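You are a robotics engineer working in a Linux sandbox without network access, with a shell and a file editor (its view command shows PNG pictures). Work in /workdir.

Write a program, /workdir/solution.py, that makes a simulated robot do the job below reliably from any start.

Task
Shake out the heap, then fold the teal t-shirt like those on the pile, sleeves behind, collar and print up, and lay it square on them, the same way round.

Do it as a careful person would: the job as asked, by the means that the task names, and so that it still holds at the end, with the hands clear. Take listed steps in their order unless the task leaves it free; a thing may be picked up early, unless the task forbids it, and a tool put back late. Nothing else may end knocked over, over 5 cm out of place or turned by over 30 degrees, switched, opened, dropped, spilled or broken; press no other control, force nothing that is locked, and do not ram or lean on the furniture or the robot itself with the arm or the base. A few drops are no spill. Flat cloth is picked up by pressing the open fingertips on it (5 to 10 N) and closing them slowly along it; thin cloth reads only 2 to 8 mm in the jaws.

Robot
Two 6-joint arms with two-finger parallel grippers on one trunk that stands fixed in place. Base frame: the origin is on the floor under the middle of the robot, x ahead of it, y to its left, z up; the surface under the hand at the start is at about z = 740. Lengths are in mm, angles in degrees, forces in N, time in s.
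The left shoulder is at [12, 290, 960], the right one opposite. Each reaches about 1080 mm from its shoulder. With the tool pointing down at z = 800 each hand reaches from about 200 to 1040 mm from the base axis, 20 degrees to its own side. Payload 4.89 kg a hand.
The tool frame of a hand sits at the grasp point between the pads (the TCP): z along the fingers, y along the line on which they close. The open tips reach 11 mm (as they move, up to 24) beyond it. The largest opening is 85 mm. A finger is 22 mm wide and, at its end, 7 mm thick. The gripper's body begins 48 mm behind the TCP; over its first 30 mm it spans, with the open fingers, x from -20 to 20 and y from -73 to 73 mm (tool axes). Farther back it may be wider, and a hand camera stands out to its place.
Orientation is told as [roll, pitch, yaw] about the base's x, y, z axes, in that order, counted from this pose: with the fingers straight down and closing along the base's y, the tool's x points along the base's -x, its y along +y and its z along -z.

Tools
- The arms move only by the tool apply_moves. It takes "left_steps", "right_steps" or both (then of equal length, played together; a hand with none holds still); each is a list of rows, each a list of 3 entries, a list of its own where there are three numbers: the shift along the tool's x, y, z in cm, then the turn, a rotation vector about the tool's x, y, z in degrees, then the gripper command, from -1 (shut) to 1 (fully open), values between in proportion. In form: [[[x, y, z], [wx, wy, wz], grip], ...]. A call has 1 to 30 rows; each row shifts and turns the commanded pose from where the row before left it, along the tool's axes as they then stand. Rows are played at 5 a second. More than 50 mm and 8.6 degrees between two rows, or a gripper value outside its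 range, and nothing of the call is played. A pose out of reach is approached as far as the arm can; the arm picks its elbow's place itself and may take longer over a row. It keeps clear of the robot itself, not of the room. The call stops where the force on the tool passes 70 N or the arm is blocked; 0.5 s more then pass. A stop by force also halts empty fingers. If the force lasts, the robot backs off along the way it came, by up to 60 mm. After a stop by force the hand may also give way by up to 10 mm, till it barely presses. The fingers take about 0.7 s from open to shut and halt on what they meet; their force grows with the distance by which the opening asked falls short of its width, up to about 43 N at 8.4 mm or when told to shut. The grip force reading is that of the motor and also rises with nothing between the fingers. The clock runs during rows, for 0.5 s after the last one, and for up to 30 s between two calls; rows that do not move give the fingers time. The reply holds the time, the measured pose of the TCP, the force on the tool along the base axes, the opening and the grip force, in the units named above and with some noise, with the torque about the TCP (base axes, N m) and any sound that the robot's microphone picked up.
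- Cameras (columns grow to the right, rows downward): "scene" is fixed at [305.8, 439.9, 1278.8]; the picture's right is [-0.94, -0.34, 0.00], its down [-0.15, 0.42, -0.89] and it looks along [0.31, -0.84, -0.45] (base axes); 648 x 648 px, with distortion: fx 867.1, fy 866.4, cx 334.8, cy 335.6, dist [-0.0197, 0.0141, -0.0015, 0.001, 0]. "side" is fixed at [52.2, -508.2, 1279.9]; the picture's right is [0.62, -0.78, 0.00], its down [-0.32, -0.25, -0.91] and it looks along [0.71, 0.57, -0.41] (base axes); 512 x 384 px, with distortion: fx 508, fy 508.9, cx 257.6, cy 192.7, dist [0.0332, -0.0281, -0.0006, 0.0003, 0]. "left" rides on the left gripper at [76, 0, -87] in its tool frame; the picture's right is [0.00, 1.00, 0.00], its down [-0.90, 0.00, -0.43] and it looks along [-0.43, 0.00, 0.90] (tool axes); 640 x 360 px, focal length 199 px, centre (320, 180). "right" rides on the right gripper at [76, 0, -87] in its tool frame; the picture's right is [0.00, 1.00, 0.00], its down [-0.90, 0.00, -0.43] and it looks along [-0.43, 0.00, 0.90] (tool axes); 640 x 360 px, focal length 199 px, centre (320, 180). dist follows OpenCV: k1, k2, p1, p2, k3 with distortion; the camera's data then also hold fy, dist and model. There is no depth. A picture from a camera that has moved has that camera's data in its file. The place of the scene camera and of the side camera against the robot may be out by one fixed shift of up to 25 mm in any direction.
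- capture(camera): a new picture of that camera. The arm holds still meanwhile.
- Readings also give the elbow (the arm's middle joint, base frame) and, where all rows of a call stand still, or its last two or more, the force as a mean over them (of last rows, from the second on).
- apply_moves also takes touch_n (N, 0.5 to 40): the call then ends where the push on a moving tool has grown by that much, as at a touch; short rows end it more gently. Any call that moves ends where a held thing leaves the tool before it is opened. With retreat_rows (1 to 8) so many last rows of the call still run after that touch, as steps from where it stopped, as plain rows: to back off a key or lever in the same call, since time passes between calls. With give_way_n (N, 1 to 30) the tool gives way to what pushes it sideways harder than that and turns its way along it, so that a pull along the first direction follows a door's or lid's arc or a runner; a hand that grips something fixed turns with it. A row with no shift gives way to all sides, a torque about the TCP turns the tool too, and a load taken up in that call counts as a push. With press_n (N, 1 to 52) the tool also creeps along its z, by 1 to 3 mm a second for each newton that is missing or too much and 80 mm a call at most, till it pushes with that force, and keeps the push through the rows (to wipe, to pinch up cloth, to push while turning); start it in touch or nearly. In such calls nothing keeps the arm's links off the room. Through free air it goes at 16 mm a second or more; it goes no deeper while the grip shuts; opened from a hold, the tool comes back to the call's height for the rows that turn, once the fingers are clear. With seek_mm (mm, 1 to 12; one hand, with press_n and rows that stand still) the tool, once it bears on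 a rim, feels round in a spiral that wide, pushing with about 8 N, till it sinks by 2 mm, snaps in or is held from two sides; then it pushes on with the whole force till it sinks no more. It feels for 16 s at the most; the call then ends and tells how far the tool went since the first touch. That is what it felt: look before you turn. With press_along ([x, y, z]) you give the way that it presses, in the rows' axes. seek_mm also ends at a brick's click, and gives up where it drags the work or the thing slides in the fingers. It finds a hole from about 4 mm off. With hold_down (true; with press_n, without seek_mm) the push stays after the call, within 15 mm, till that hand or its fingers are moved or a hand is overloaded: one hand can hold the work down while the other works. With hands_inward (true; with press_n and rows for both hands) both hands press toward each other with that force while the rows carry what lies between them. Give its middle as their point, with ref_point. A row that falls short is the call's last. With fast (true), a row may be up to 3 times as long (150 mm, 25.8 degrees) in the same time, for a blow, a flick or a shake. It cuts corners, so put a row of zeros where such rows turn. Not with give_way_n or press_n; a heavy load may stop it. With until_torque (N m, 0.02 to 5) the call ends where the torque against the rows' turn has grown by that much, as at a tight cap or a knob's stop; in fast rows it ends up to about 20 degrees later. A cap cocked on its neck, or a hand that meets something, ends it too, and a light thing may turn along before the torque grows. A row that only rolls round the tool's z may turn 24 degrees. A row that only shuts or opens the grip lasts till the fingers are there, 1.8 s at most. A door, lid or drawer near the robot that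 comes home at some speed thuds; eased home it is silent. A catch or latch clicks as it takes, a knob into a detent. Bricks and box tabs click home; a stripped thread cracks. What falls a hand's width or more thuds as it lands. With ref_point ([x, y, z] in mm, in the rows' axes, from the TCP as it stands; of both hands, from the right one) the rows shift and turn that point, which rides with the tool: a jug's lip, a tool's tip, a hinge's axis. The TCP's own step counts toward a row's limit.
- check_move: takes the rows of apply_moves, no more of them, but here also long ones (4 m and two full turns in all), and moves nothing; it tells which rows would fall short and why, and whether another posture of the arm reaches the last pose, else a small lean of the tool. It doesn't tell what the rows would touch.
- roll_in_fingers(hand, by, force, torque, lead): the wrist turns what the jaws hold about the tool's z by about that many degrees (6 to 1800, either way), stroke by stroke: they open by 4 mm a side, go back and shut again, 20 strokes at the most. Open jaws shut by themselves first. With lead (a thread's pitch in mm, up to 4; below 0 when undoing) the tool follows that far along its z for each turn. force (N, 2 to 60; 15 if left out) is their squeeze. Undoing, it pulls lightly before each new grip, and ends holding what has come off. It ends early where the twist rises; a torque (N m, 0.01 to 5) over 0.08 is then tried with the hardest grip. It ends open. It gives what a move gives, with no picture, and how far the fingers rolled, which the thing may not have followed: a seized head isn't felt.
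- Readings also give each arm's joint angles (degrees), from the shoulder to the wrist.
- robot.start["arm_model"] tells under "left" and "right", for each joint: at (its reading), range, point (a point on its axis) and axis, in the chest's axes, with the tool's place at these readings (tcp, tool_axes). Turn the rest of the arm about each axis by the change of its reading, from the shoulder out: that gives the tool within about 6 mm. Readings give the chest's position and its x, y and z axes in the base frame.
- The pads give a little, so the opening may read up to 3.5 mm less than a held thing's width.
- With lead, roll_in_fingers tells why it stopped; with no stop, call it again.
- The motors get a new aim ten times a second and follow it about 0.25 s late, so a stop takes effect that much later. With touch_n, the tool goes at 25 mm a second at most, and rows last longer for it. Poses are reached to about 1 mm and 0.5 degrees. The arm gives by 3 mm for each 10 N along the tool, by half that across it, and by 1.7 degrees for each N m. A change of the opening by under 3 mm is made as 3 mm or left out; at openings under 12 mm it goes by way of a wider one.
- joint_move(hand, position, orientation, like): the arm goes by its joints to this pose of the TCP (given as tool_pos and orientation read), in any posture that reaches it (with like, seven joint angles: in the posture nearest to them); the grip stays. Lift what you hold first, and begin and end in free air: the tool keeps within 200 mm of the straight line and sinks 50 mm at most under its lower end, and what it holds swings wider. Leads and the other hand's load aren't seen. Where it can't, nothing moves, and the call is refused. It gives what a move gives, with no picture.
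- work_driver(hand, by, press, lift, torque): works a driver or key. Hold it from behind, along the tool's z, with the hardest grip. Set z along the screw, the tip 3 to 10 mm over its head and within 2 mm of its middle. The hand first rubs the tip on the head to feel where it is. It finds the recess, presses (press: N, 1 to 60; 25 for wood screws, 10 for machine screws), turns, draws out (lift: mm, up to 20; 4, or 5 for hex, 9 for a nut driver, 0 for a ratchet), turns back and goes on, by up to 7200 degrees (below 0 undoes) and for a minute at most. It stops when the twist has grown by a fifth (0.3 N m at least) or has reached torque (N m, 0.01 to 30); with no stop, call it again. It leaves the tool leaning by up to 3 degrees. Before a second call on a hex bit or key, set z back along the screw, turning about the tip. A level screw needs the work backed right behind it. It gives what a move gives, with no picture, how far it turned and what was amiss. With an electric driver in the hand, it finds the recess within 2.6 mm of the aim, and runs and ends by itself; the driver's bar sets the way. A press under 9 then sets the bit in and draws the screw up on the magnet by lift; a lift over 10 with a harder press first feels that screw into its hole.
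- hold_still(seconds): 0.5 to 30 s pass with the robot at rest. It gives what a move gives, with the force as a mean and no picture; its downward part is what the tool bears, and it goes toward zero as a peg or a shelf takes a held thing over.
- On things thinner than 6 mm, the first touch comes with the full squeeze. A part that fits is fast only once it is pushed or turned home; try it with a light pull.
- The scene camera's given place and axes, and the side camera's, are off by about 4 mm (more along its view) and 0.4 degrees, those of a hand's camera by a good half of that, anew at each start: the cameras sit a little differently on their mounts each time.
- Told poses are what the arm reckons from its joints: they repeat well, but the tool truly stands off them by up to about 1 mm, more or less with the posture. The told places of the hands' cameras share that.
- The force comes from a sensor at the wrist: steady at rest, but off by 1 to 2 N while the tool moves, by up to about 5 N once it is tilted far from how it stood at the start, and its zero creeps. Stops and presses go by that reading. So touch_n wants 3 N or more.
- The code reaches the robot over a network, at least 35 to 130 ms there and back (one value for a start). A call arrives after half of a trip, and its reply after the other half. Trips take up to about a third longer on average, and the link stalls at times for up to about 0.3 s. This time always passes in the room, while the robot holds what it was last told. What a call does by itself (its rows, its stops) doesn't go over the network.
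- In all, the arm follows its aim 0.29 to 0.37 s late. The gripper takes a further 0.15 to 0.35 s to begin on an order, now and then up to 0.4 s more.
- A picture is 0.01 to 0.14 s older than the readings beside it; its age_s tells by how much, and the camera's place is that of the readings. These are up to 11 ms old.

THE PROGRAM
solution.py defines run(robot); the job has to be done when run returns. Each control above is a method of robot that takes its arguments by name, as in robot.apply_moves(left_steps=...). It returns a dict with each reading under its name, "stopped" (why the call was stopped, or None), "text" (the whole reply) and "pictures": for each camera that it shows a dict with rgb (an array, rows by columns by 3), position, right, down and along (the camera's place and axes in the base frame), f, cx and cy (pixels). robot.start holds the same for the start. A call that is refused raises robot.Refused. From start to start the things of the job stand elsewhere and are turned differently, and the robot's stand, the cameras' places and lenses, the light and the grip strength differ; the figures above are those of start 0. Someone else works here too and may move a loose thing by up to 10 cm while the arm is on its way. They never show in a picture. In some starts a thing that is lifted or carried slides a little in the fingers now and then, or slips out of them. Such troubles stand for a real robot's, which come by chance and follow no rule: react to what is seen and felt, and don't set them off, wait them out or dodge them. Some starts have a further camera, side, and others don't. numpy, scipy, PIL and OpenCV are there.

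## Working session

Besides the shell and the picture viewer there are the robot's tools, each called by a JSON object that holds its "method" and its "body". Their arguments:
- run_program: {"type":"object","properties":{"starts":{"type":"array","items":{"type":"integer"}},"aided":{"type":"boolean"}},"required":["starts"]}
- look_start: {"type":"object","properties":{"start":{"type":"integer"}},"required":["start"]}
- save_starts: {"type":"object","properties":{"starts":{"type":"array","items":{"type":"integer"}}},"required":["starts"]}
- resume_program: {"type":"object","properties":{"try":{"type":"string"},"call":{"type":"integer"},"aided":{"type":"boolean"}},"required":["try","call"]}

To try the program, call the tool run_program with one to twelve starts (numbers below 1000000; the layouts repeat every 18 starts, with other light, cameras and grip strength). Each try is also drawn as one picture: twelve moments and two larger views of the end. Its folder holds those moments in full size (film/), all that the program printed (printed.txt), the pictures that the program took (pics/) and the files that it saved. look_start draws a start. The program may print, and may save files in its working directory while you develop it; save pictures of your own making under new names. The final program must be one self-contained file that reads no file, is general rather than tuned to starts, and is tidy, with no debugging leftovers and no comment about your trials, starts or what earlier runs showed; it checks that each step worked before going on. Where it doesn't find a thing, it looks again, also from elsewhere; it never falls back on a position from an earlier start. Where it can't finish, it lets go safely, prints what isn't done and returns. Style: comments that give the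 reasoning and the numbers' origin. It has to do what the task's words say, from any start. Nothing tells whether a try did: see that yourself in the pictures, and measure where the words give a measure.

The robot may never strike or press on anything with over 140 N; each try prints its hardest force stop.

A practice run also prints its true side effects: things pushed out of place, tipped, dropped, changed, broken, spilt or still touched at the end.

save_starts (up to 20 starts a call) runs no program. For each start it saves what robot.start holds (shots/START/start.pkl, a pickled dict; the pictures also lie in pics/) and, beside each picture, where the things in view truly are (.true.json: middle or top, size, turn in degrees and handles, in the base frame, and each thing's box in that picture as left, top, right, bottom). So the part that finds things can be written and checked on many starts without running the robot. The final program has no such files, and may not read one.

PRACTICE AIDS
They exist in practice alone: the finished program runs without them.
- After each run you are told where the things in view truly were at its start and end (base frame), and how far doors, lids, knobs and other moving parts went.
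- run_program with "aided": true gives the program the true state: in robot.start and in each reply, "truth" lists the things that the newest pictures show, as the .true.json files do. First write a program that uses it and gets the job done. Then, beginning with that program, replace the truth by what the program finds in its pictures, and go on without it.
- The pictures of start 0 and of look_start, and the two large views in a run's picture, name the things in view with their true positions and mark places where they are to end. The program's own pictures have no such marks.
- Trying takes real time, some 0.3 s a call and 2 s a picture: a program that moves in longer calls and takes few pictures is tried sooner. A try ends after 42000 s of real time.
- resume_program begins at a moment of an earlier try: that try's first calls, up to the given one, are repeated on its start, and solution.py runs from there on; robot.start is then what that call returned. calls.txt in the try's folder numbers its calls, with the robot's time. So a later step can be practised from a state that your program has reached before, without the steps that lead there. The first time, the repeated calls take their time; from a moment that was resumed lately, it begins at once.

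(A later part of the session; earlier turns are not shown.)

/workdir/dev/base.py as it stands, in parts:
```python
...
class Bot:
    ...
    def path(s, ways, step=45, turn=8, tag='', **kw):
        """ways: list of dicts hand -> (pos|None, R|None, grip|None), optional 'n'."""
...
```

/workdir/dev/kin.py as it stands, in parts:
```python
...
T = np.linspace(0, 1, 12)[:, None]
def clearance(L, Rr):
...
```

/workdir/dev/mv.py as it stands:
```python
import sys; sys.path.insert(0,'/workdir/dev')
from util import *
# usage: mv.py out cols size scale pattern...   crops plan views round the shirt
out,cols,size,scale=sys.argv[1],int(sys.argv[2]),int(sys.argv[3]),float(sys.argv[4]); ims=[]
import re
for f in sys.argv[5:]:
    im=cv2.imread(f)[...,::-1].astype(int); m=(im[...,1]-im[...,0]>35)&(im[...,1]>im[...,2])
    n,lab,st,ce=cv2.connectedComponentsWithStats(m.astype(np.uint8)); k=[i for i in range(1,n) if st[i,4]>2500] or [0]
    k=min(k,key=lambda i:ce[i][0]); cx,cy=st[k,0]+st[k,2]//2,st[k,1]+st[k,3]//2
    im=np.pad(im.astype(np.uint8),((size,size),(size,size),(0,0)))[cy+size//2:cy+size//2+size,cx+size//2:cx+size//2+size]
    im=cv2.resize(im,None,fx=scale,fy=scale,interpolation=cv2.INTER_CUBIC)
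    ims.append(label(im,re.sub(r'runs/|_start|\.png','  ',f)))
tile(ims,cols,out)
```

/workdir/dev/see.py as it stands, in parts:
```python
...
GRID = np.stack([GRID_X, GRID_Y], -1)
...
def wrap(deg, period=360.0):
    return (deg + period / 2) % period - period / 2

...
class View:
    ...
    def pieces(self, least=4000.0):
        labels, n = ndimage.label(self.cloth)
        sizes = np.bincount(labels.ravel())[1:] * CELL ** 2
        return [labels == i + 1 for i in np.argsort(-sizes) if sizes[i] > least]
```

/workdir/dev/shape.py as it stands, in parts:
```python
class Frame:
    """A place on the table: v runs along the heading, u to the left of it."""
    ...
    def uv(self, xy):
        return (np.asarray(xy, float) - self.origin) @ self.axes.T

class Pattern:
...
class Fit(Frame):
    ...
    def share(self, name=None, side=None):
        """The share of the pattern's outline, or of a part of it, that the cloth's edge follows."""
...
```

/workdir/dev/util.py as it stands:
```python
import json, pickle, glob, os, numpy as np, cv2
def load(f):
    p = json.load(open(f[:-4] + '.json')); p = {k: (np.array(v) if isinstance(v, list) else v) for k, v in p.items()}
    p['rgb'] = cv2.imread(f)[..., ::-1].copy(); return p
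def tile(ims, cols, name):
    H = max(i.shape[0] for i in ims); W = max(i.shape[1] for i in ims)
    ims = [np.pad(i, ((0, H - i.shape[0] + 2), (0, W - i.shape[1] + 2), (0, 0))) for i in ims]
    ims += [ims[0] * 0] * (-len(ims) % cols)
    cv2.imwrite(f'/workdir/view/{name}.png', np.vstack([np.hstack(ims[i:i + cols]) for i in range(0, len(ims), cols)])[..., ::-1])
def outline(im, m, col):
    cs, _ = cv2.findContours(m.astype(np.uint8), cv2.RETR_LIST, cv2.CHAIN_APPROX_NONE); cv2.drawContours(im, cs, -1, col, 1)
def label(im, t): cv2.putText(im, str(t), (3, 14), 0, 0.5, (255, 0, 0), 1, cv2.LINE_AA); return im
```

{"method": "run_program", "body": {"starts": [0,1,2,3,4,5,6,9,10,12,13,17], "aided": true}}

```text
start 0: the program ran to its end; ended at 74 s after 36 calls; force stops 0; side effects: none; picture: runs/006_start0/film.png
truly, at the start (base frame, mm): teal t-shirt middle [637.0, -92.0, 775.0], its own corners (two of the hem, then the upper outer ends) [[684.0, -138.0, 741.0], [620.0, -110.0, 741.0], [603.0, 9.0, 741.0], [662.0, -54.0, 741.0]], the middle of its top edge [651.0, -69.0, 816.0], 17% lying open; folded teal t-shirt middle [505.0, -430.0, 771.0], turned -80.0 degrees; folded teal t-shirt middle [517.0, -418.0, 750.0], turned -83.0 degrees
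truly, at the end (base frame, mm): teal t-shirt middle [563.0, 23.0, 749.0], its own corners (two of the hem, then the upper outer ends) [[779.0, 191.0, 742.0], [736.0, -128.0, 742.0], [547.0, -113.0, 744.0], [530.0, 199.0, 741.0]], the middle of its top edge [538.0, 22.0, 742.0], 60% lying open
no flat fit

start 1: the program ran to its end; ended at 117 s after 66 calls; force stops 0; side effects: club tee on the floor; picture: runs/006_start1/film.png
truly, at the start (base frame, mm): teal t-shirt middle [505.0, 48.0, 775.0], its own corners (two of the hem, then the upper outer ends) [[516.0, -16.0, 741.0], [481.0, 44.0, 741.0], [536.0, 150.0, 741.0], [547.0, 64.0, 741.0]], the middle of its top edge [529.0, 60.0, 816.0], 17% lying open; folded teal t-shirt middle [428.0, -237.0, 771.0], turned -68.0 degrees; folded teal t-shirt middle [437.0, -227.0, 750.0], turned -71.0 degrees
truly, at the end (base frame, mm): teal t-shirt middle [225.0, 190.0, 24.0], its own corners (two of the hem, then the upper outer ends) [[169.0, 314.0, 23.0], [302.0, 163.0, 10.0], [263.0, -4.0, 11.0], [127.0, 224.0, 52.0]], the middle of its top edge [292.0, 242.0, 2.0], 21% lying open; folded teal t-shirt middle [428.0, -237.0, 771.0], turned -68.0 degrees; folded teal t-shirt middle [437.0, -227.0, 750.0], turned -71.0 degrees
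EXC IndexError('index -1 is out of bounds for axis 0 with size 0')

start 2: the program ran to its end; ended at 69 s after 36 calls; force stops 0; side effects: none; picture: runs/006_start2/film.png
truly, at the start (base frame, mm): teal t-shirt middle [544.0, -22.0, 775.0], its own corners (two of the hem, then the upper outer ends) [[576.0, -79.0, 741.0], [523.0, -34.0, 741.0], [541.0, 84.0, 741.0], [579.0, 7.0, 741.0]], the middle of its top edge [564.0, -3.0, 816.0], 17% lying open; folded teal t-shirt middle [474.0, -446.0, 771.0], turned -76.0 degrees; folded teal t-shirt middle [484.0, -433.0, 750.0], turned -79.0 degrees
truly, at the end (base frame, mm): teal t-shirt middle [446.0, 12.0, 749.0], its own corners (two of the hem, then the upper outer ends) [[668.0, 173.0, 742.0], [637.0, -143.0, 771.0], [417.0, -138.0, 745.0], [405.0, 129.0, 742.0]], the middle of its top edge [427.0, 16.0, 742.0], 59% lying open
no flat fit

start 3: the program ran to its end; ended at 103 s after 55 calls; force stops 0; side effects: club tee is still touched; picture: runs/006_start3/film.png
truly, at the start (base frame, mm): teal t-shirt middle [527.0, -72.0, 775.0], its own corners (two of the hem, then the upper outer ends) [[565.0, -124.0, 741.0], [507.0, -86.0, 741.0], [512.0, 34.0, 741.0], [558.0, -39.0, 741.0]], the middle of its top edge [544.0, -51.0, 816.0], 17% lying open; folded teal t-shirt middle [457.0, -426.0, 771.0], turned -107.0 degrees; folded teal t-shirt middle [467.0, -426.0, 750.0], turned -110.0 degrees; yellow filament refill middle [953.0, -625.0, 815.0], turned -95.0 degrees
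truly, at the end (base frame, mm): teal t-shirt middle [407.0, -55.0, 756.0], its own corners (two of the hem, then the upper outer ends) [[637.0, 15.0, 764.0], [636.0, -194.0, 749.0], [318.0, -173.0, 835.0], [349.0, -101.0, 783.0]], the middle of its top edge [364.0, -32.0, 742.0], 46% lying open; folded teal t-shirt middle [467.0, -426.0, 750.0], turned -110.0 degrees; folded teal t-shirt middle [457.0, -426.0, 771.0], turned -107.0 degrees
EXC Trouble('stopped in row 4 (right hand): the held thing left the tool; the commanded pose is now the measured one')

start 4: the program ran to its end; ended at 69 s after 36 calls; force stops 0; side effects: none; picture: runs/006_start4/film.png
truly, at the start (base frame, mm): teal t-shirt middle [745.0, -224.0, 775.0], its own corners (two of the hem, then the upper outer ends) [[771.0, -284.0, 741.0], [723.0, -233.0, 741.0], [753.0, -118.0, 741.0], [783.0, -199.0, 741.0]], the middle of its top edge [766.0, -207.0, 816.0], 17% lying open; folded teal t-shirt middle [664.0, -522.0, 771.0], turned -80.0 degrees; folded teal t-shirt middle [675.0, -510.0, 750.0], turned -82.0 degrees
truly, at the end (base frame, mm): teal t-shirt middle [673.0, -6.0, 749.0], its own corners (two of the hem, then the upper outer ends) [[899.0, 155.0, 742.0], [849.0, -168.0, 742.0], [654.0, -151.0, 742.0], [685.0, 145.0, 742.0]], the middle of its top edge [644.0, -1.0, 742.0], 60% lying open
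no flat fit

start 5: the program ran to its end; ended at 86 s after 44 calls; force stops 0; side effects: none; picture: runs/006_start5/film.png
truly, at the start (base frame, mm): teal t-shirt middle [670.0, 117.0, 775.0], its own corners (two of the hem, then the upper outer ends) [[703.0, 61.0, 741.0], [649.0, 104.0, 741.0], [665.0, 223.0, 741.0], [705.0, 147.0, 741.0]], the middle of its top edge [689.0, 136.0, 816.0], 17% lying open; folded teal t-shirt middle [617.0, -282.0, 771.0], turned -91.0 degrees; folded teal t-shirt middle [625.0, -280.0, 750.0], turned -94.0 degrees
truly, at the end (base frame, mm): teal t-shirt middle [501.0, 304.0, 742.0], its own corners (two of the hem, then the upper outer ends) [[746.0, 287.0, 742.0], [508.0, 27.0, 750.0], [376.0, 140.0, 689.0], [560.0, 578.0, 741.0]], the middle of its top edge [544.0, 326.0, 742.0], 61% lying open
EXC Trouble('stopped in row 4 (left hand): the arm was blocked (arm near the other arm); the commanded pose is now the measured one')

start 6: the program ran to its end; ended at 78 s after 44 calls; force stops 0; side effects: none; picture: runs/006_start6/film.png
truly, at the start (base frame, mm): teal t-shirt middle [664.0, 0.0, 775.0], its own corners (two of the hem, then the upper outer ends) [[681.0, -63.0, 741.0], [640.0, -6.0, 741.0], [685.0, 104.0, 741.0], [704.0, 20.0, 741.0]], the middle of its top edge [687.0, 14.0, 816.0], 17% lying open; folded teal t-shirt middle [499.0, -291.0, 771.0], turned -90.0 degrees; folded teal t-shirt middle [508.0, -287.0, 750.0], turned -92.0 degrees
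truly, at the end (base frame, mm): teal t-shirt middle [425.0, 361.0, 752.0], its own corners (two of the hem, then the upper outer ends) [[644.0, 293.0, 742.0], [318.0, 209.0, 720.0], [319.0, 345.0, 651.0], [387.0, 481.0, 741.0]], the middle of its top edge [483.0, 362.0, 742.0], 39% lying open
EXC Trouble('stopped in row 6 (left hand): the arm was blocked (arm near the other arm); the commanded pose is now the measured one')

start 9: the program ran to its end; ended at 145 s after 76 calls; force stops 0; side effects: none; picture: runs/006_start9/film.png
truly, at the start (base frame, mm): teal t-shirt middle [534.0, 88.0, 775.0], its own corners (two of the hem, then the upper outer ends) [[580.0, 43.0, 741.0], [517.0, 71.0, 741.0], [501.0, 190.0, 741.0], [559.0, 126.0, 741.0]], the middle of its top edge [547.0, 112.0, 816.0], 17% lying open; folded teal t-shirt middle [478.0, -337.0, 771.0], turned -73.0 degrees; folded teal t-shirt middle [487.0, -324.0, 750.0], turned -76.0 degrees
truly, at the end (base frame, mm): teal t-shirt middle [469.0, -275.0, 780.0], its own corners (two of the hem, then the upper outer ends) [[581.0, -386.0, 801.0], [416.0, -433.0, 800.0], [317.0, -367.0, 748.0], [615.0, -297.0, 752.0]], the middle of its top edge [508.0, -274.0, 805.0], 36% lying open; folded teal t-shirt middle [478.0, -337.0, 771.0], turned -73.0 degrees; folded teal t-shirt middle [487.0, -324.0, 750.0], turned -76.0 degrees
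done

start 10: the program ran to its end; ended at 64 s after 36 calls; force stops 0; side effects: none; picture: runs/006_start10/film.png
truly, at the start (base frame, mm): teal t-shirt middle [585.0, 129.0, 775.0], its own corners (two of the hem, then the upper outer ends) [[629.0, 81.0, 741.0], [567.0, 112.0, 741.0], [556.0, 231.0, 741.0], [611.0, 165.0, 741.0]], the middle of its top edge [599.0, 152.0, 816.0], 17% lying open; folded teal t-shirt middle [499.0, -312.0, 771.0], turned -87.0 degrees; folded teal t-shirt middle [510.0, -305.0, 750.0], turned -89.0 degrees
truly, at the end (base frame, mm): teal t-shirt middle [521.0, 136.0, 749.0], its own corners (two of the hem, then the upper outer ends) [[742.0, 310.0, 742.0], [719.0, -36.0, 742.0], [485.0, -27.0, 747.0], [529.0, 310.0, 741.0]], the middle of its top edge [506.0, 133.0, 742.0], 64% lying open
no flat fit

start 12: the program ran to its end; ended at 128 s after 76 calls; force stops 0; side effects: club tee on the floor; picture: runs/006_start12/film.png
truly, at the start (base frame, mm): teal t-shirt middle [601.0, -35.0, 775.0], its own corners (two of the hem, then the upper outer ends) [[617.0, -98.0, 741.0], [578.0, -41.0, 741.0], [625.0, 68.0, 741.0], [642.0, -16.0, 741.0]], the middle of its top edge [625.0, -22.0, 816.0], 17% lying open; folded teal t-shirt middle [563.0, -320.0, 771.0], turned -93.0 degrees; folded teal t-shirt middle [572.0, -320.0, 750.0], turned -96.0 degrees
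truly, at the end (base frame, mm): teal t-shirt middle [221.0, 87.0, 41.0], its own corners (two of the hem, then the upper outer ends) [[166.0, 119.0, 68.0], [321.0, 22.0, 6.0], [248.0, -104.0, 13.0], [161.0, 297.0, 11.0]], the middle of its top edge [144.0, 64.0, 49.0], 28% lying open; folded teal t-shirt middle [563.0, -320.0, 771.0], turned -93.0 degrees; folded teal t-shirt middle [572.0, -320.0, 750.0], turned -96.0 degrees
done

start 13: the program ran to its end; ended at 69 s after 36 calls; force stops 0; side effects: none; picture: runs/006_start13/film.png
truly, at the start (base frame, mm): teal t-shirt middle [658.0, 4.0, 775.0], its own corners (two of the hem, then the upper outer ends) [[688.0, -54.0, 741.0], [636.0, -7.0, 741.0], [657.0, 110.0, 741.0], [693.0, 32.0, 741.0]], the middle of its top edge [678.0, 23.0, 816.0], 17% lying open; folded teal t-shirt middle [570.0, -289.0, 771.0], turned -74.0 degrees; folded teal t-shirt middle [579.0, -276.0, 750.0], turned -77.0 degrees
truly, at the end (base frame, mm): teal t-shirt middle [595.0, 169.0, 748.0], its own corners (two of the hem, then the upper outer ends) [[830.0, 329.0, 743.0], [798.0, -13.0, 744.0], [547.0, 40.0, 748.0], [554.0, 315.0, 745.0]], the middle of its top edge [569.0, 176.0, 742.0], 67% lying open
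no flat fit

start 17: the program ran to its end; ended at 77 s after 39 calls; force stops 0; side effects: club tee is still touched; picture: runs/006_start17/film.png
truly, at the start (base frame, mm): teal t-shirt middle [731.0, 17.0, 775.0], its own corners (two of the hem, then the upper outer ends) [[744.0, -47.0, 741.0], [707.0, 13.0, 741.0], [761.0, 119.0, 741.0], [773.0, 34.0, 741.0]], the middle of its top edge [755.0, 29.0, 816.0], 17% lying open; folded teal t-shirt middle [666.0, -290.0, 771.0], turned -82.0 degrees; folded teal t-shirt middle [678.0, -279.0, 750.0], turned -85.0 degrees
truly, at the end (base frame, mm): teal t-shirt middle [517.0, 105.0, 735.0], its own corners (two of the hem, then the upper outer ends) [[647.0, 368.0, 742.0], [770.0, 33.0, 749.0], [475.0, -109.0, 750.0], [455.0, 260.0, 627.0]], the middle of its top edge [504.0, 74.0, 742.0], 62% lying open; folded teal t-shirt middle [678.0, -279.0, 750.0], turned -85.0 degrees; folded teal t-shirt middle [666.0, -290.0, 771.0], turned -82.0 degrees
EXC Trouble('stopped in row 5 (left hand): the held thing left the tool; the commanded pose is now the measured one')
```

```bash
cd /workdir; S="0 1 2 3 4 5 6 9 10 12 13 17"; f(){ for s in $S; do ls runs/006_start$s/v*_$1.png; done; }; python3 dev/mv.py a 4 400 1.0 $(f diag); python3 dev/mv.py b 4 400 1.0 $(f flat); for s in $S; do grep -h -E "^(layout|strip|diag|flat|pile)" runs/006_start$s/log.txt | sed -n '1p;3,6p' | cut -c1-150; done
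```

```text
layout 0 U 110 across 0 tilt 0
pile [ 502. -408.] -82.4 0.6 gear [-40.  19.] truth [505.0, -430.0, 771.0] -80.0
strip length 453.503068250772
diag [246.  39.] -9 0.49 spill 0.00 collar:0.0/0.0 shoulder:0.0/0.0 sleeve:0.1/0.2 side:0.9/0.8 hem:0.9/0.9 yellow 0
flat [ 616. -295.] 91 0.37 spill 0.02 collar:0.0/0.0 shoulder:0.0/0.0 sleeve:0.0/0.0 side:0.7/0.8 hem:0.5/1.0 yellow 0
layout 1 U 145 across 0 tilt 0
pile [ 420. -219.] -70.9 0.6 gear [-40.  20.] truth [428.0, -237.0, 771.0] -68.0
strip length 473.7192405944542
diag [153. 239.] -10 0.55 spill 0.00 collar:0.0/0.0 shoulder:0.0/0.0 sleeve:0.3/0.2 side:1.0/0.9 hem:0.9/0.9 yellow 0
flat [153. 239.] -10 0.55 spill 0.00 collar:0.0/0.0 shoulder:0.0/0.0 sleeve:0.3/0.2 side:1.0/0.9 hem:0.9/0.9 yellow 0
layout 2 U 110 across 1 tilt 0
pile [ 468. -424.] -78.5 0.6 gear [-40.  20.] truth [474.0, -446.0, 771.0] -76.0
strip length 469.2027247991561
diag [146.  22.] -9 0.42 spill 0.00 collar:0.0/0.0 shoulder:0.0/0.0 sleeve:0.1/0.1 side:0.9/0.5 hem:0.9/0.9 yellow 0
flat [ 480. -310.] 88 0.35 spill 0.00 collar:0.0/0.0 shoulder:0.0/0.0 sleeve:0.0/0.0 side:0.5/0.8 hem:0.7/1.0 yellow 0
layout 3 U 145 across 1 tilt 0
pile [ 462. -409.] 70.4 0.58 gear [ 40. -18.] truth [457.0, -426.0, 771.0] -107.0
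strip length 463.1051474928569
diag [143.  42.] -9 0.51 spill 0.00 collar:0.0/0.0 shoulder:0.0/0.0 sleeve:0.3/0.1 side:0.9/0.8 hem:0.9/0.9 yellow 0
flat [196.  44.] -7 0.43 spill 0.02 collar:0.0/0.0 shoulder:0.0/0.0 sleeve:0.4/0.0 side:1.0/0.3 hem:0.9/0.8 yellow 0
layout 4 U 110 across 0 tilt 35
pile [ 661. -500.] -82.3 0.6 gear [-40.  19.] truth [664.0, -522.0, 771.0] -80.0
strip length 463.1975139798624
diag [398.  -2.] -9 0.48 spill 0.00 collar:0.0/0.0 shoulder:0.0/0.0 sleeve:0.3/0.2 side:0.9/0.7 hem:0.8/0.8 yellow 0
flat [ 710. -323.] 88 0.39 spill 0.00 collar:0.0/0.0 shoulder:0.0/0.0 sleeve:0.0/0.0 side:0.7/0.9 hem:0.6/1.0 yellow 0
layout 5 U 145 across 0 tilt 35
pile [ 614. -254.] 86.6 0.6 gear [ 40. -21.] truth [617.0, -282.0, 771.0] -91.0
strip length 481.3181981472066
diag [277. 190.] -7 0.44 spill 0.00 collar:0.0/0.0 shoulder:0.0/0.0 sleeve:0.2/0.1 side:0.9/0.5 hem:0.9/0.9 yellow 0
flat [332. 189.] -1 0.36 spill 0.00 collar:0.0/0.0 shoulder:0.0/0.0 sleeve:0.0/0.0 side:0.4/0.8 hem:0.9/0.9 yellow 0
layout 6 U 110 across 1 tilt 35
pile [ 497. -270.] 88.2 0.59 gear [ 40. -19.] truth [499.0, -291.0, 771.0] -90.0
strip length 469.8760422506617
diag [240. 158.] -7 0.51 spill 0.00 collar:0.0/0.0 shoulder:0.0/0.0 sleeve:0.3/0.2 side:0.9/0.8 hem:0.8/0.9 yellow 0
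flat [273. 183.] -3 0.39 spill 0.00 collar:0.0/0.0 shoulder:0.0/0.0 sleeve:0.0/0.0 side:0.5/0.9 hem:1.0/1.0 yellow 0
layout 9 U 145 across 1 tilt 35
pile [ 470. -316.] -76.3 0.6 gear [-40.  20.] truth [478.0, -337.0, 771.0] -73.0
strip length 470.4404876868818
diag [147. 130.] -10 0.50 spill 0.00 collar:0.0/0.0 shoulder:0.0/0.0 sleeve:0.3/0.2 side:0.9/0.8 hem:0.8/0.9 yellow 0
flat [239. 168.] -9 0.42 spill 0.00 collar:0.0/0.0 shoulder:0.0/0.0 sleeve:0.0/0.1 side:0.9/0.7 hem:0.9/0.8 yellow 0
layout 10 U 128 across 0 tilt 35
pile [ 496. -288.] -89.2 0.6 gear [-40.  19.] truth [499.0, -312.0, 771.0] -87.0
strip length 465.51605255158677
diag [185. 139.] -8 0.46 spill 0.00 collar:0.0/0.0 shoulder:0.0/0.0 sleeve:0.2/0.1 side:0.9/0.7 hem:0.9/0.9 yellow 0
flat [ 564. -175.] 90 0.33 spill 0.00 collar:0.0/0.0 shoulder:0.0/0.0 sleeve:0.0/0.0 side:0.5/0.8 hem:0.5/1.0 yellow 0
layout 12 U 145 across 0 tilt 35
pile [ 563. -300.] 84.3 0.59 gear [ 40. -19.] truth [563.0, -320.0, 771.0] -93.0
strip length 453.33492862890205
diag [293. 145.] -11 0.49 spill 0.00 collar:0.0/0.0 shoulder:0.0/0.0 sleeve:0.1/0.1 side:0.9/0.9 hem:0.9/0.9 yellow 0
flat [331. 149.] -4 0.37 spill 0.00 collar:0.0/0.0 shoulder:0.0/0.0 sleeve:0.2/0.0 side:0.7/0.4 hem:1.0/0.8 yellow 0
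layout 13 U 128 across 1 tilt 35
pile [ 564. -270.] -77.0 0.6 gear [-41.  19.] truth [570.0, -289.0, 771.0] -74.0
strip length 477.49905814126873
diag [292. 175.] -8 0.48 spill 0.00 collar:0.0/0.0 shoulder:0.0/0.0 sleeve:0.2/0.2 side:0.9/0.8 hem:0.9/0.9 yellow 0
flat [ 627. -144.] 87 0.43 spill 0.00 collar:0.0/0.0 shoulder:0.0/0.0 sleeve:0.0/0.0 side:0.8/0.9 hem:0.8/1.0 yellow 0
layout 17 U 145 across 1 tilt 35
pile [ 664. -269.] -84.7 0.6 gear [-40.  19.] truth [666.0, -290.0, 771.0] -82.0
strip length 464.01074694264554
diag [349. 164.] -8 0.50 spill 0.00 collar:0.0/0.0 shoulder:0.0/0.0 sleeve:0.3/0.1 side:1.0/0.8 hem:0.8/0.8 yellow 0
flat [356. 175.] -4 0.42 spill 0.00 collar:0.0/0.0 shoulder:0.0/0.0 sleeve:0.1/0.1 side:0.8/0.7 hem:1.0/0.9 yellow 0
```

View /workdir/view/a.png

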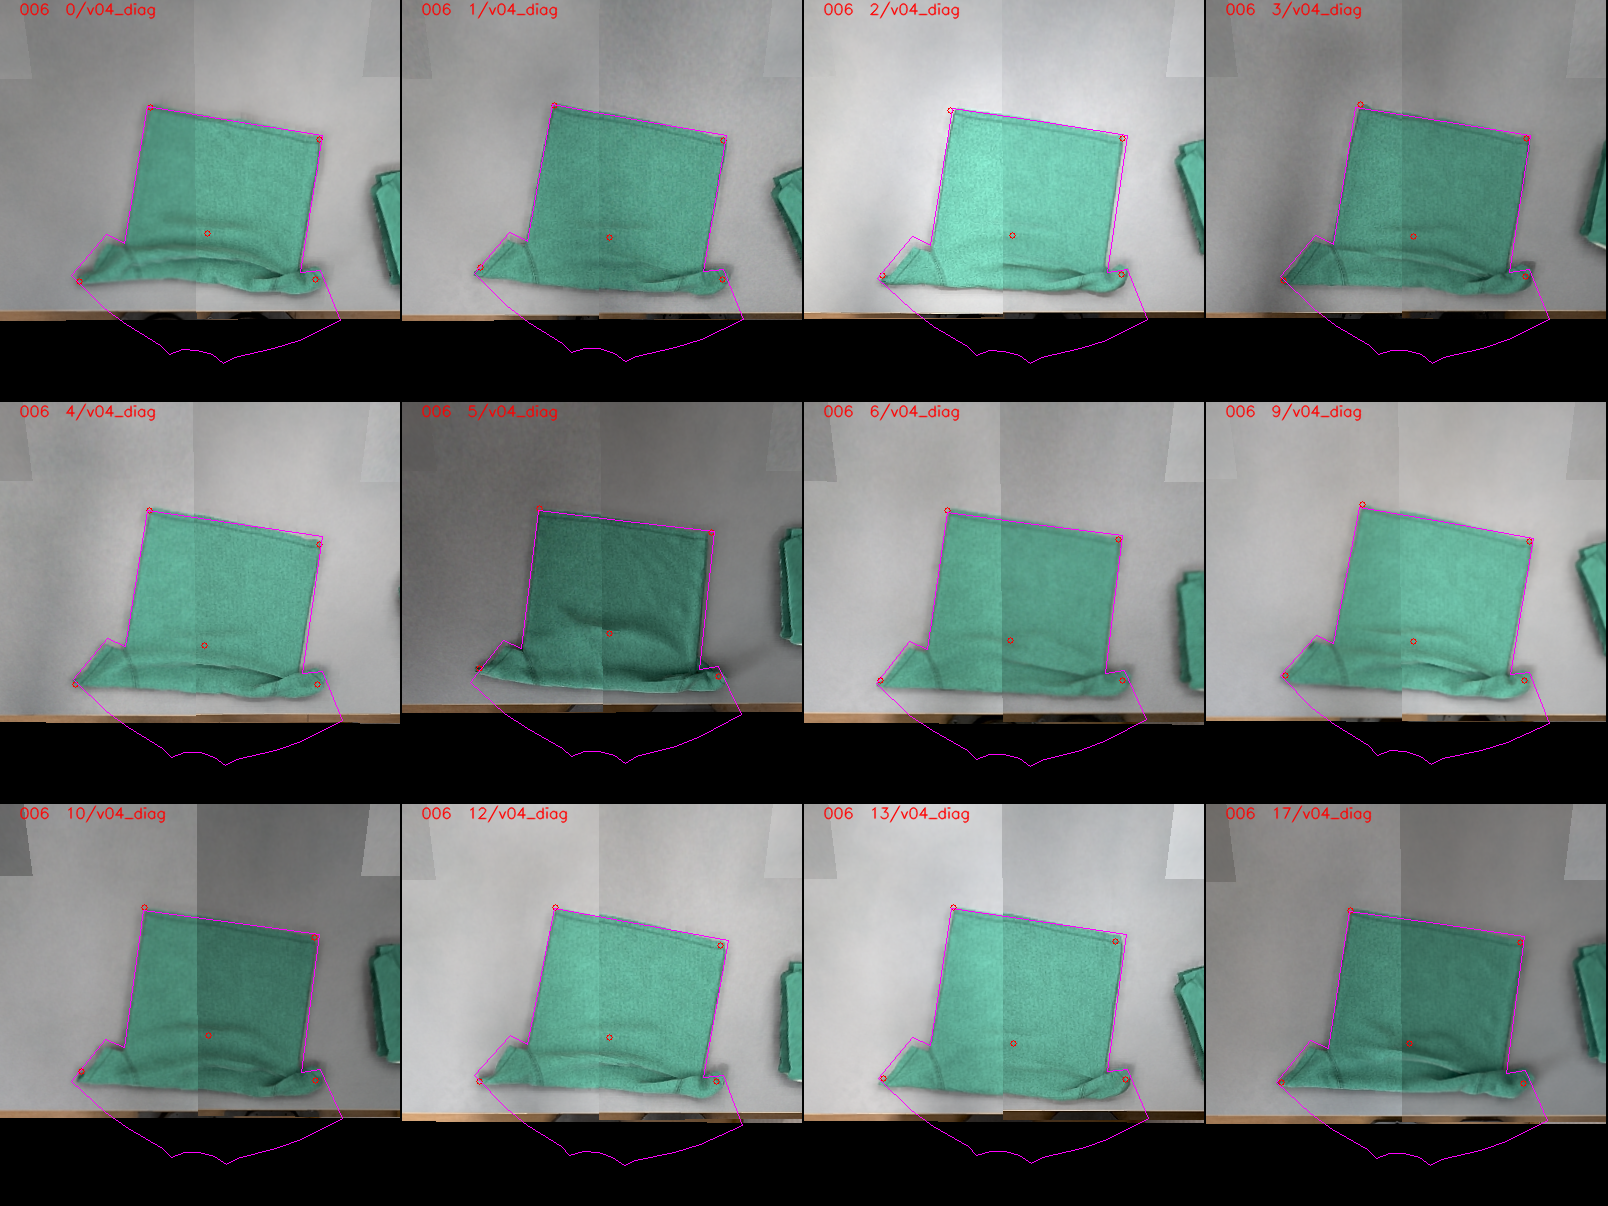

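View /workdir/view/b.png

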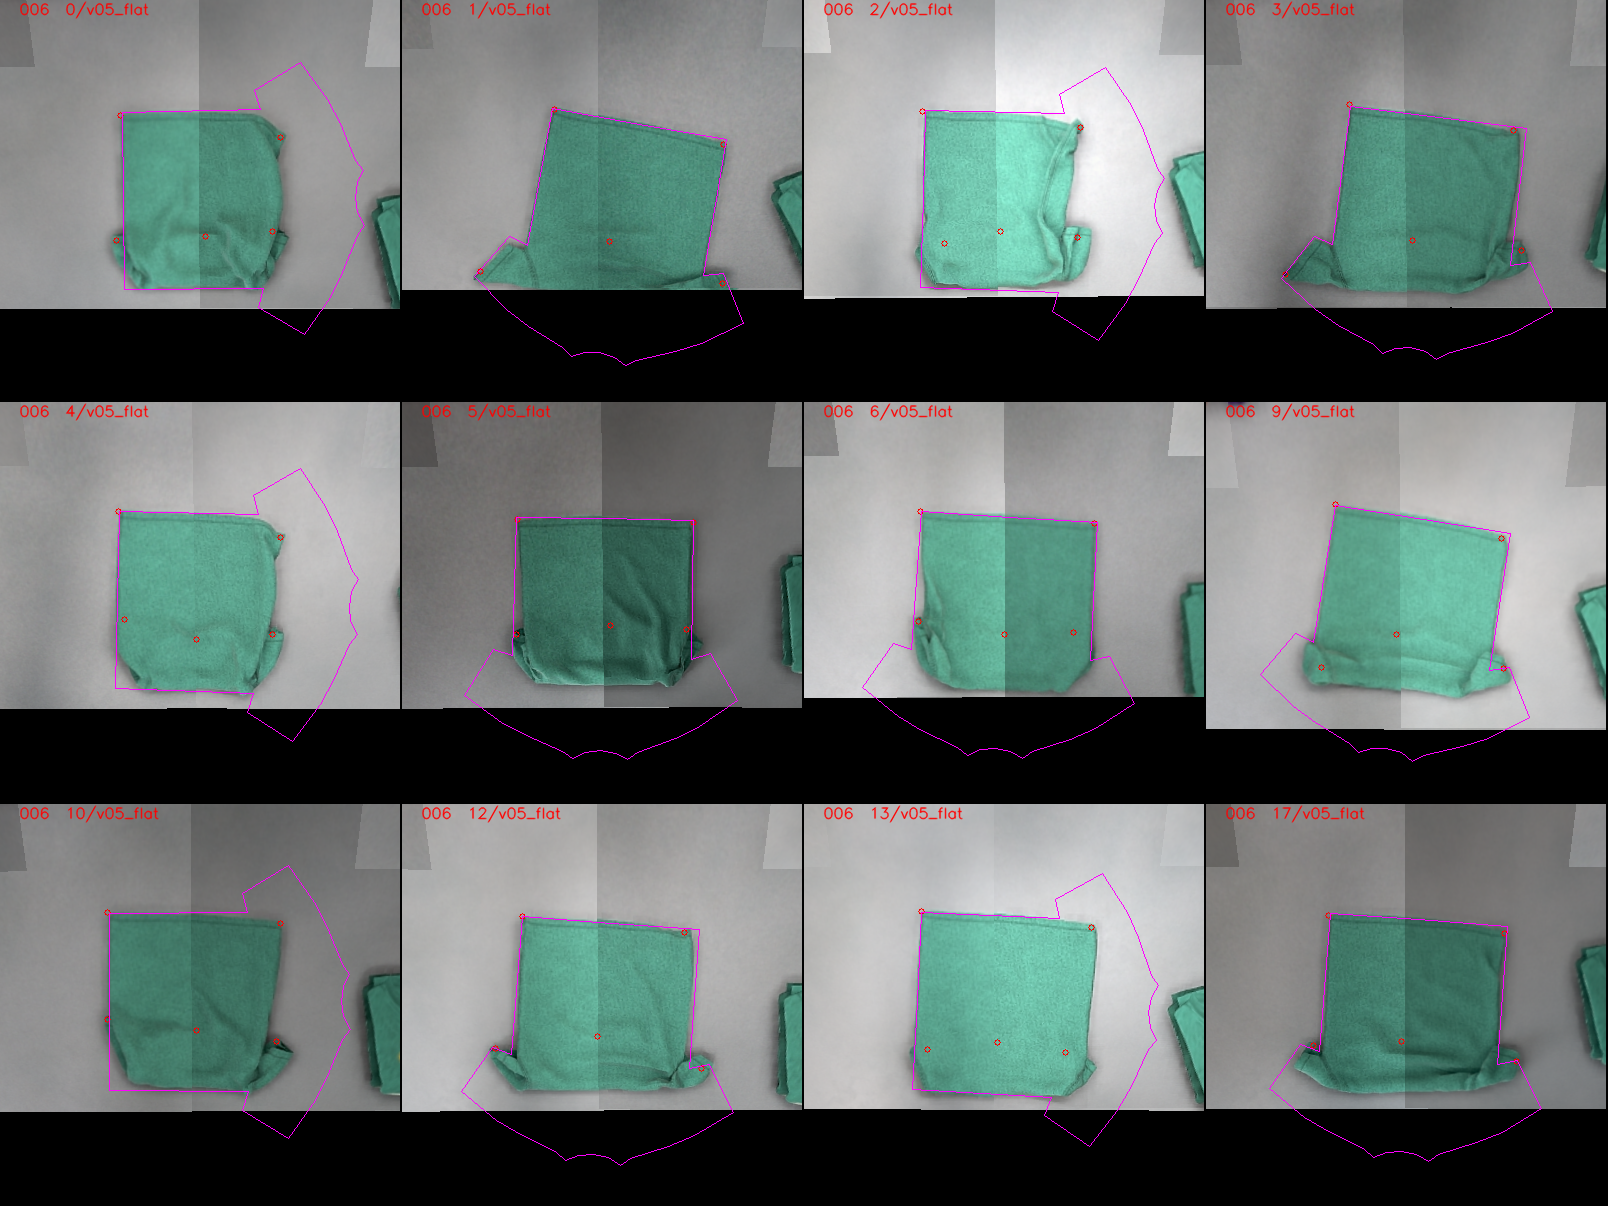

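```bash
cd /workdir; sed -n 2,3p runs/006_start0/log.txt | cut -c1-200; for s in 3 17 5 6; do echo == $s; grep -v "pic " runs/006_start$s/log.txt | grep -B3 "stopped in" | sed 's/  */ /g' | cut -c1-260 | head -4; done; echo; grep -v "pic " runs/006_start9/log.txt | grep -A1 press_n | grep -v "^--" | sed 's/  */ /g' | cut -c1-200 | tail -12
python3 - <<'E'
import sys; sys.path.insert(0,'/workdir/dev')
from util import *
ims=[]
for s,c in ((0,(505,-430)),(6,(499,-291)),(13,(570,-289))):
    im=cv2.imread(glob.glob(f'runs/006_start{s}/v01_pile.png')[0])[...,::-1]; x,y=int((900-c[1])/2),int((1300-c[0])/2)
    ims.append(cv2.resize(im[y-90:y+90,x-90:x+90],None,fx=3,fy=3,interpolation=cv2.INTER_CUBIC))
tile(ims,3,'a')
E
S="0 1 2 3 4 5 6 9 10 12 13 17"; f(){ for s in $S; do ls runs/006_start$s/v*_$1.png; done; }; python3 dev/mv.py b 6 330 0.9 $(f strip)
```

```text
  [    2] t=2.1   | l [560, 220, 1200] [0, -5, 0] F[0.3, -0.2, -0.1] o0.0 | r [560, -219, 1200] [0, 15, 0] F[-0.5, -0.2, 0.4] o85.1
  [    3] t=3.6   | l [559, 220, 1200] [0, -5, 0] F[0.5, -0.3, 0.2] o85.1 | r [560, -220, 1200] [0, 15, 0] F[-0.7, 0.2, 0.2] o85.1
== 3
 [ 2214] t=95.8 | l [310, -129, 952] [0, 0, 0] F[-0.6, 0.0, 0.7] o84.7 | r [615, -186, 950] [0, 0, 0] F[-0.3, 0.2, 0.4] o85.3
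 [ 2227] t=98.3 | l [310, -248, 747] [0, -20, -91] F[0.0, 0.8, 0.8] o40.3 | r [614, -184, 743] [0, 0, 0] F[-0.9, 0.1, 0.7] o40.3
 [ 2305] t=101.9 {'press_n': 7.0} | l [310, -250, 745] [0, -20, -91] F[-1.3, 0.8, 6.7] o4.1 | r [615, -184, 742] [0, 0, -1] F[0.1, 1.6, 7.2] o0.0
 [ 2341] t=103.3 stopped in row 4 (right hand): the held thing left the tool; the commanded pose is now the measured one | l [310, -151, 834] [0, -26, -90] F[-0.4, 0.2, 0.3] o4.1 | r [613, -140, 786] [-9, 0, -1] F[-0.7, 0.4, -0.3] o0.0
== 17
flat [356. 175.] -4 0.42 spill 0.00 collar:0.0/0.0 shoulder:0.0/0.0 sleeve:0.1/0.1 side:0.8/0.7 hem:1.0/0.9 yellow 0
 [ 1731] t=69.6 | l [573, 350, 743] [0, 0, 10] F[-0.1, -0.8, 0.4] o45.6 | r [545, -51, 743] [0, 0, -33] F[0.4, -0.3, 0.8] o45.2
 [ 1951] t=75.7 {'press_n': 7.0} | l [574, 350, 744] [0, 0, 10] F[-1.2, -0.3, 7.5] o6.8 | r [546, -50, 744] [0, 0, -33] F[-0.1, 0.7, 6.7] o4.0
 [ 2005] t=77.4 stopped in row 5 (left hand): the held thing left the tool; the commanded pose is now the measured one | l [504, 431, 746] [0, 0, 10] F[-0.3, -0.6, 0.1] o0.0 | r [465, -101, 746] [0, 0, -33] F[0.2, 0.0, 1.1] o4.0
== 5
 [ 2116] t=84.1 | l [665, 329, 1150] [0, 0, 0] F[-0.8, -0.4, -0.2] o85.1 | r [665, 29, 1149] [0, 0, 0] F[0.6, -0.3, -0.9] o85.1
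sleeves [279. 481.] -44 0.36 spill 0.00 collar:0.0/0.0 shoulder:0.0/0.0 sleeve:0.3/0.0 side:0.8/0.1 hem:0.9/0.9 yellow 0
sides across 1 turn 0
 [ 2128] t=85.8 stopped in row 4 (left hand): the arm was blocked (arm near the other arm); the commanded pose is now the measured one | l [683, 314, 1089] [0, 0, 0] F[-0.3, 0.6, 0.2] o85.1 | r [631, 151, 1089] [0, 0, 0] F[-0.3, 0.7, -0.5] o85.1
== 6
 [ 1939] t=76.0 | l [621, 311, 1150] [0, 0, 0] F[-0.4, -0.3, -0.5] o85.3 | r [621, 10, 1149] [0, 0, 0] F[-0.2, 0.4, 0.2] o85.3
sleeves [361. 185.] 87 0.21 spill 0.00 collar:0.0/0.3 shoulder:0.0/0.9 sleeve:0.0/0.8 side:0.0/0.1 hem:0.0/0.0 yellow 0
sides across 0 turn 40
 [ 1942] t=78.1 stopped in row 6 (left hand): the arm was blocked (arm near the other arm); the commanded pose is now the measured one | l [385, 517, 1032] [-1, -1, 0] F[-0.5, 0.6, 0.4] o85.3 | r [337, 148, 1032] [-1, 0, 0] F[-1.6, 0.1, 0.4] o85.3

 [ 1221] t=52.2 {'press_n': 7.0} | l [311, 239, 744] [0, 0, -122] F[1.4, -1.2, 6.6] o4.0 | r [292, -33, 744] [0, 0, 102] F[2.4, 1.8, 6.7] o4.5
 [ 1309] t=54.8 | l [541, 269, 1256] [0, 0, -118] F[0.2, -0.6, -1.1] o3.5 | r [543, -4, 1254] [1, 0, 105] F[-0.3, 0.6, -1.1] o4.5
 [ 1952] t=76.7 {'press_n': 7.0} | l [410, 304, 745] [0, 0, -38] F[0.2, -2.1, 8.3] o8.8 | r [409, -63, 745] [0, 0, -32] F[1.2, 1.0, 7.1] o6.0
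 [ 2032] t=79.0 | l [408, 407, 747] [-1, 0, -38] F[-2.4, -12.9, 2.2] o2.5 | r [324, -112, 747] [0, 0, -33] F[2.8, 13.5, -0.1] o4.5
 [ 2157] t=90.5 {'press_n': 7.0} | l [593, 249, 742] [0, 0, 8] F[2.0, -1.0, 6.4] o3.2 | r [284, 279, 744] [0, -20, 97] F[-1.1, -0.7, 6.5] o0.0
 [ 2202] t=92.7 | l [606, 139, 752] [20, -2, 7] F[1.1, 0.2, 0.2] o3.2 | r [314, 35, 753] [-4, -33, 99] F[0.2, 0.2, -0.6] o0.0
 [ 2274] t=102.5 {'press_n': 7.0} | l [341, -182, 744] [0, -20, -83] F[1.1, 0.2, -0.6] o0.0 | r [635, -72, 742] [0, 0, 8] F[-0.9, 2.7, 8.3] o2.0
 [ 2322] t=104.7 | l [310, 64, 755] [-5, -33, -81] F[2.0, -0.1, -0.1] o0.0 | r [619, 37, 752] [-20, 3, 6] F[0.0, 0.5, -0.4] o2.0
 [ 2503] t=117.2 {'press_n': 7.0} | l [600, 171, 745] [0, 0, -83] F[-0.5, 0.7, 7.5] o3.5 | r [622, 4, 745] [0, 0, 97] F[0.1, 1.3, 5.7] o6.8
 [ 2575] t=120.4 | l [184, 118, 796] [28, 0, -83] F[1.2, -0.2, 0.4] o2.8 | r [199, -48, 778] [-29, 0, 97] F[-1.4, -1.6, -0.3] o6.5
 [ 2764] t=130.6 {'press_n': 7.0} | l [363, 127, 746] [0, 0, -83] F[-0.3, 1.1, 6.4] o7.5 | r [384, -37, 747] [0, 0, 97] F[-0.8, -0.5, 6.7] o4.5
 [ 2816] t=132.6 | l [252, 112, 1050] [0, 0, -83] F[0.7, -0.1, -1.1] o7.2 | r [272, -52, 1050] [0, 0, 97] F[-0.7, 0.5, -1.2] o4.5
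```

View /workdir/view/a.png

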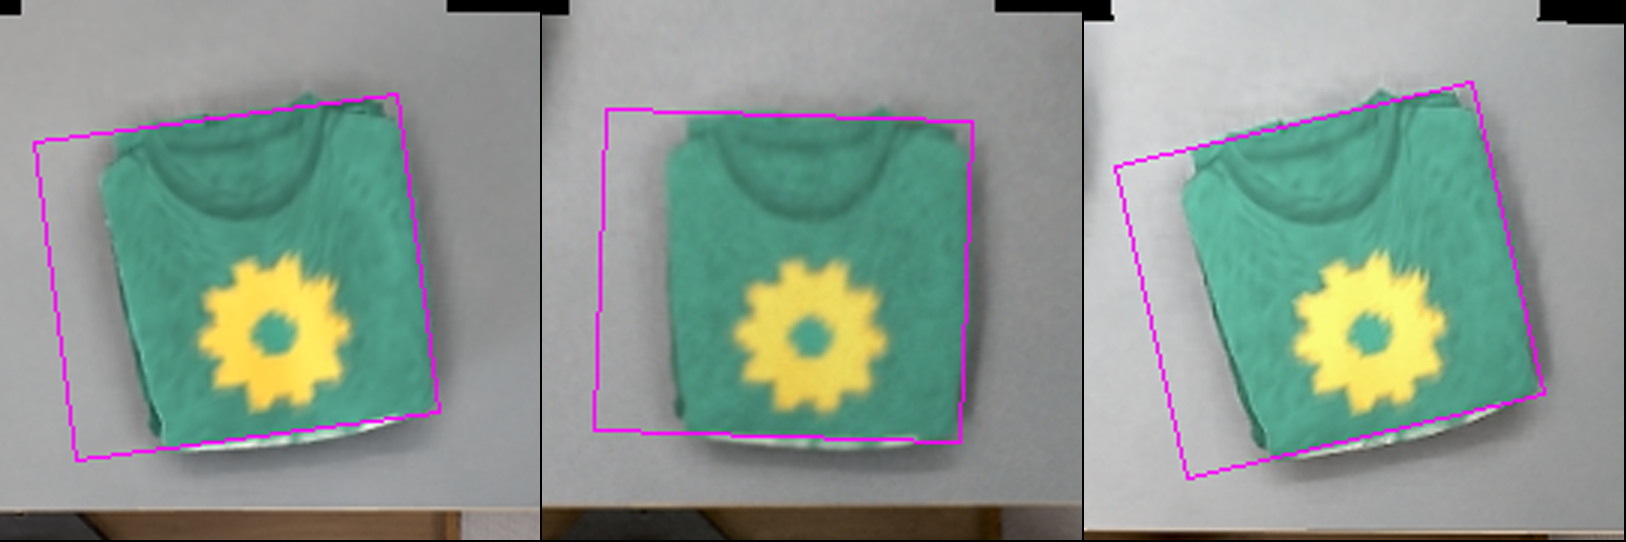

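View /workdir/view/b.png

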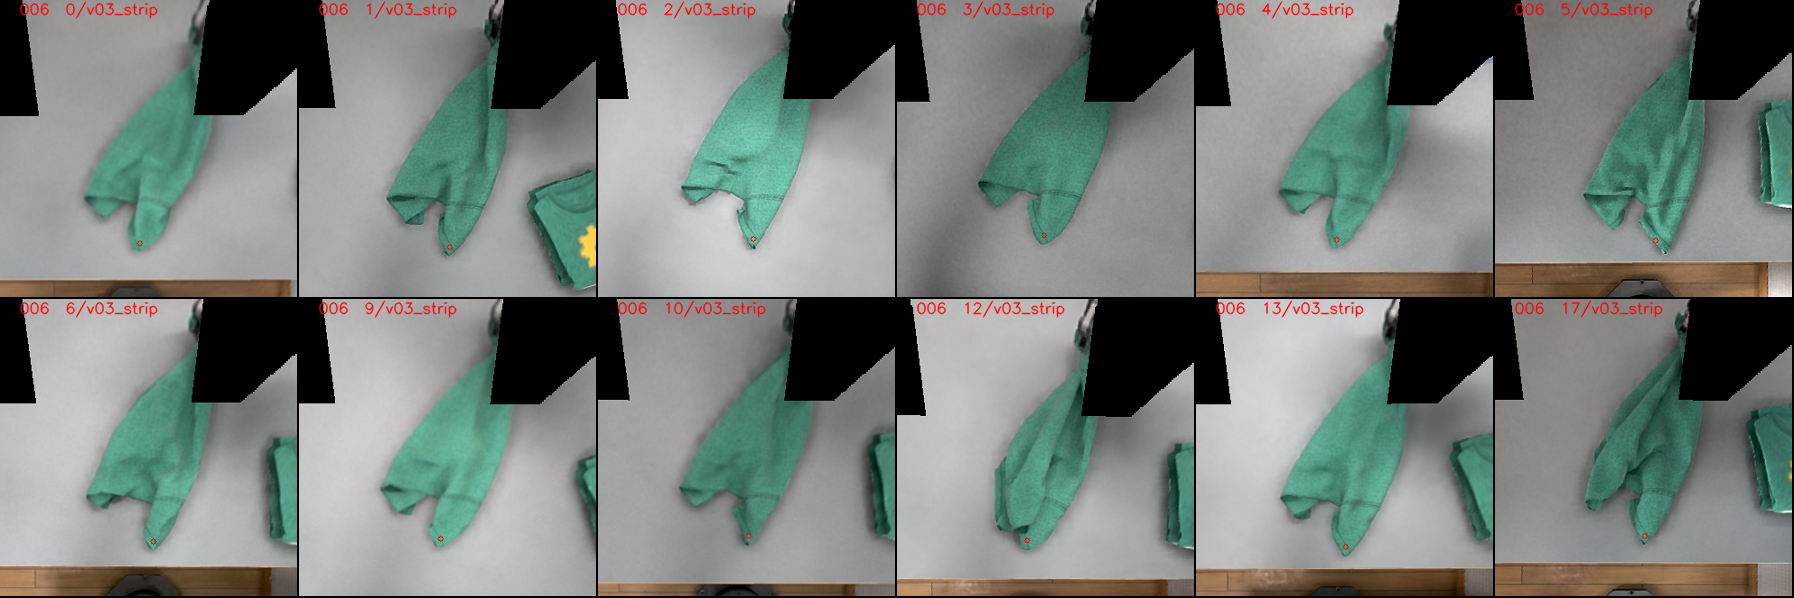

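```bash
cd /workdir; cat > dev/t6.py <<'E'
import sys; sys.path.insert(0,'/workdir/dev')
from t5 import *
import kin
O=kin.ori
def cl(l,r,yl=0,yr=0): return kin.clearance((np.array(l)+[0,0,24.],O(yaw=yl)),(np.array(r)+[0,0,24.],O(yaw=yr)))
print(cl([385,517,1032],[337,148,1032]),cl([683,314,1089],[631,151,1089]),cl([252,112,1050],[272,-52,1050],-83,97))
FOLDED=Pattern([('fold', [(0, -113), (99, -110)]), ('side', [(99, -110), (101, 105)]), ('top', [(101, 105), (0, 108)])])
for s in (0,1,2,3,4,5,6,9,10,12,13,17):
    d=f'runs/006_start{s}'; R=sorted(glob.glob(d+'/pics/*_right.png')); L=sorted(glob.glob(d+'/pics/*_left.png'))
    tr=re.search(r'truth (\[.*\]) (\S+)',[l for l in open(d+'/log.txt') if l.startswith('pile')][0]); T=Frame(eval(tr.group(1))[:2],float(tr.group(2))+90)
    out=[]
    for pics in ([load(L[1]),load(R[1])],[load(R[2])]):
        v=View(pics,777); m=max(v.pieces(),key=lambda m:(m&v.yellow).sum()); f=Fit(m,FOLDED)
        g=GRID[ndimage.binary_fill_holes(m&v.yellow)].mean(0); e=np.percentile(T.uv(GRID[m]),[1,99],axis=0).T.ravel()
        out+=[np.round(T.uv(f.origin)).astype(int).tolist(),round(wrap(f.angle-T.angle),1),round(f.share(),2),'gear',np.round(T.uv(g)).astype(int).tolist(),round((m&v.yellow).sum()*4),'|']
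    print(s,*out,np.round(e))
E
python3 dev/t6.py
```

```text
(129, 'upper', 'cam') (54, 'body', 'body') (81, 'w2', 'w2')Traceback (most recent call last):
  File "/workdir/dev/t6.py", line 10, in <module>
    tr=re.search(r'truth (\[.*\]) (\S+)',[l for l in open(d+'/log.txt') if l.startswith('pile')][0]); T=Frame(eval(tr.group(1))[:2],float(tr.group(2))+90)
                                                                                                                   ^^^^^^^^
AttributeError: 'NoneType' object has no attribute 'group'
```

```bash
cd /workdir; sed -i "s/if l.startswith('pile')\]\[0\]/if l.startswith('pile')][-1]/" dev/t6.py; python3 dev/t6.py
```

```text
(129, 'upper', 'cam') (54, 'body', 'body') (81, 'w2', 'w2')
0 [2, 2] 177.4 0.82 gear [5, -39] 6676 | [-1, 3] -1.5 0.89 gear [5, -40] 6708 | [-100.   98. -106.  108.]
1 [-5, 5] -2.3 0.84 gear [1, -41] 6732 | [-3, 1] -2.2 0.88 gear [2, -42] 6684 | [-103.   95. -108.  106.]
2 [2, 7] -2.4 0.81 gear [5, -40] 6380 | [-1, 2] -1.5 0.88 gear [4, -41] 6456 | [ -99.   97. -107.  106.]
3 [0, -1] 177.3 0.84 gear [2, -41] 6900 | [-5, 2] -1.6 0.88 gear [2, -41] 6800 | [-104.   93. -107.  106.]
4 [3, 2] -3.0 0.75 gear [4, -40] 6544 | [-1, 4] -1.4 0.88 gear [3, -39] 6640 | [-100.   97. -105.  108.]
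5 [6, -1] -1.8 0.88 gear [10, -45] 6784 | [4, -1] -1.4 0.88 gear [9, -44] 6672 | [ -95.  101. -109.  103.]
6 [-2, 3] -1.3 0.87 gear [3, -42] 6848 | [-3, 0] -0.8 0.87 gear [3, -42] 6748 | [-101.   95. -107.  103.]
9 [0, 2] -2.6 0.85 gear [5, -44] 6752 | [-1, 0] -2.4 0.88 gear [5, -43] 6676 | [-100.   97. -109.  104.]
10 [2, 3] -1.9 0.85 gear [6, -43] 6952 | [1, 1] -1.3 0.88 gear [6, -42] 6780 | [ -98.   99. -108.  105.]
12 [-2, 3] -2.2 0.86 gear [2, -42] 6748 | [-3, 2] -1.8 0.89 gear [3, -42] 6700 | [-102.   95. -108.  107.]
13 [-2, 2] -2.4 0.85 gear [2, -43] 6368 | [-3, 1] -2.1 0.89 gear [3, -42] 6672 | [-103.   96. -108.  107.]
17 [-1, 2] -1.8 0.89 gear [3, -41] 6964 | [-2, 3] -1.8 0.89 gear [3, -40] 6772 | [-101.   97. -106.  108.]
```

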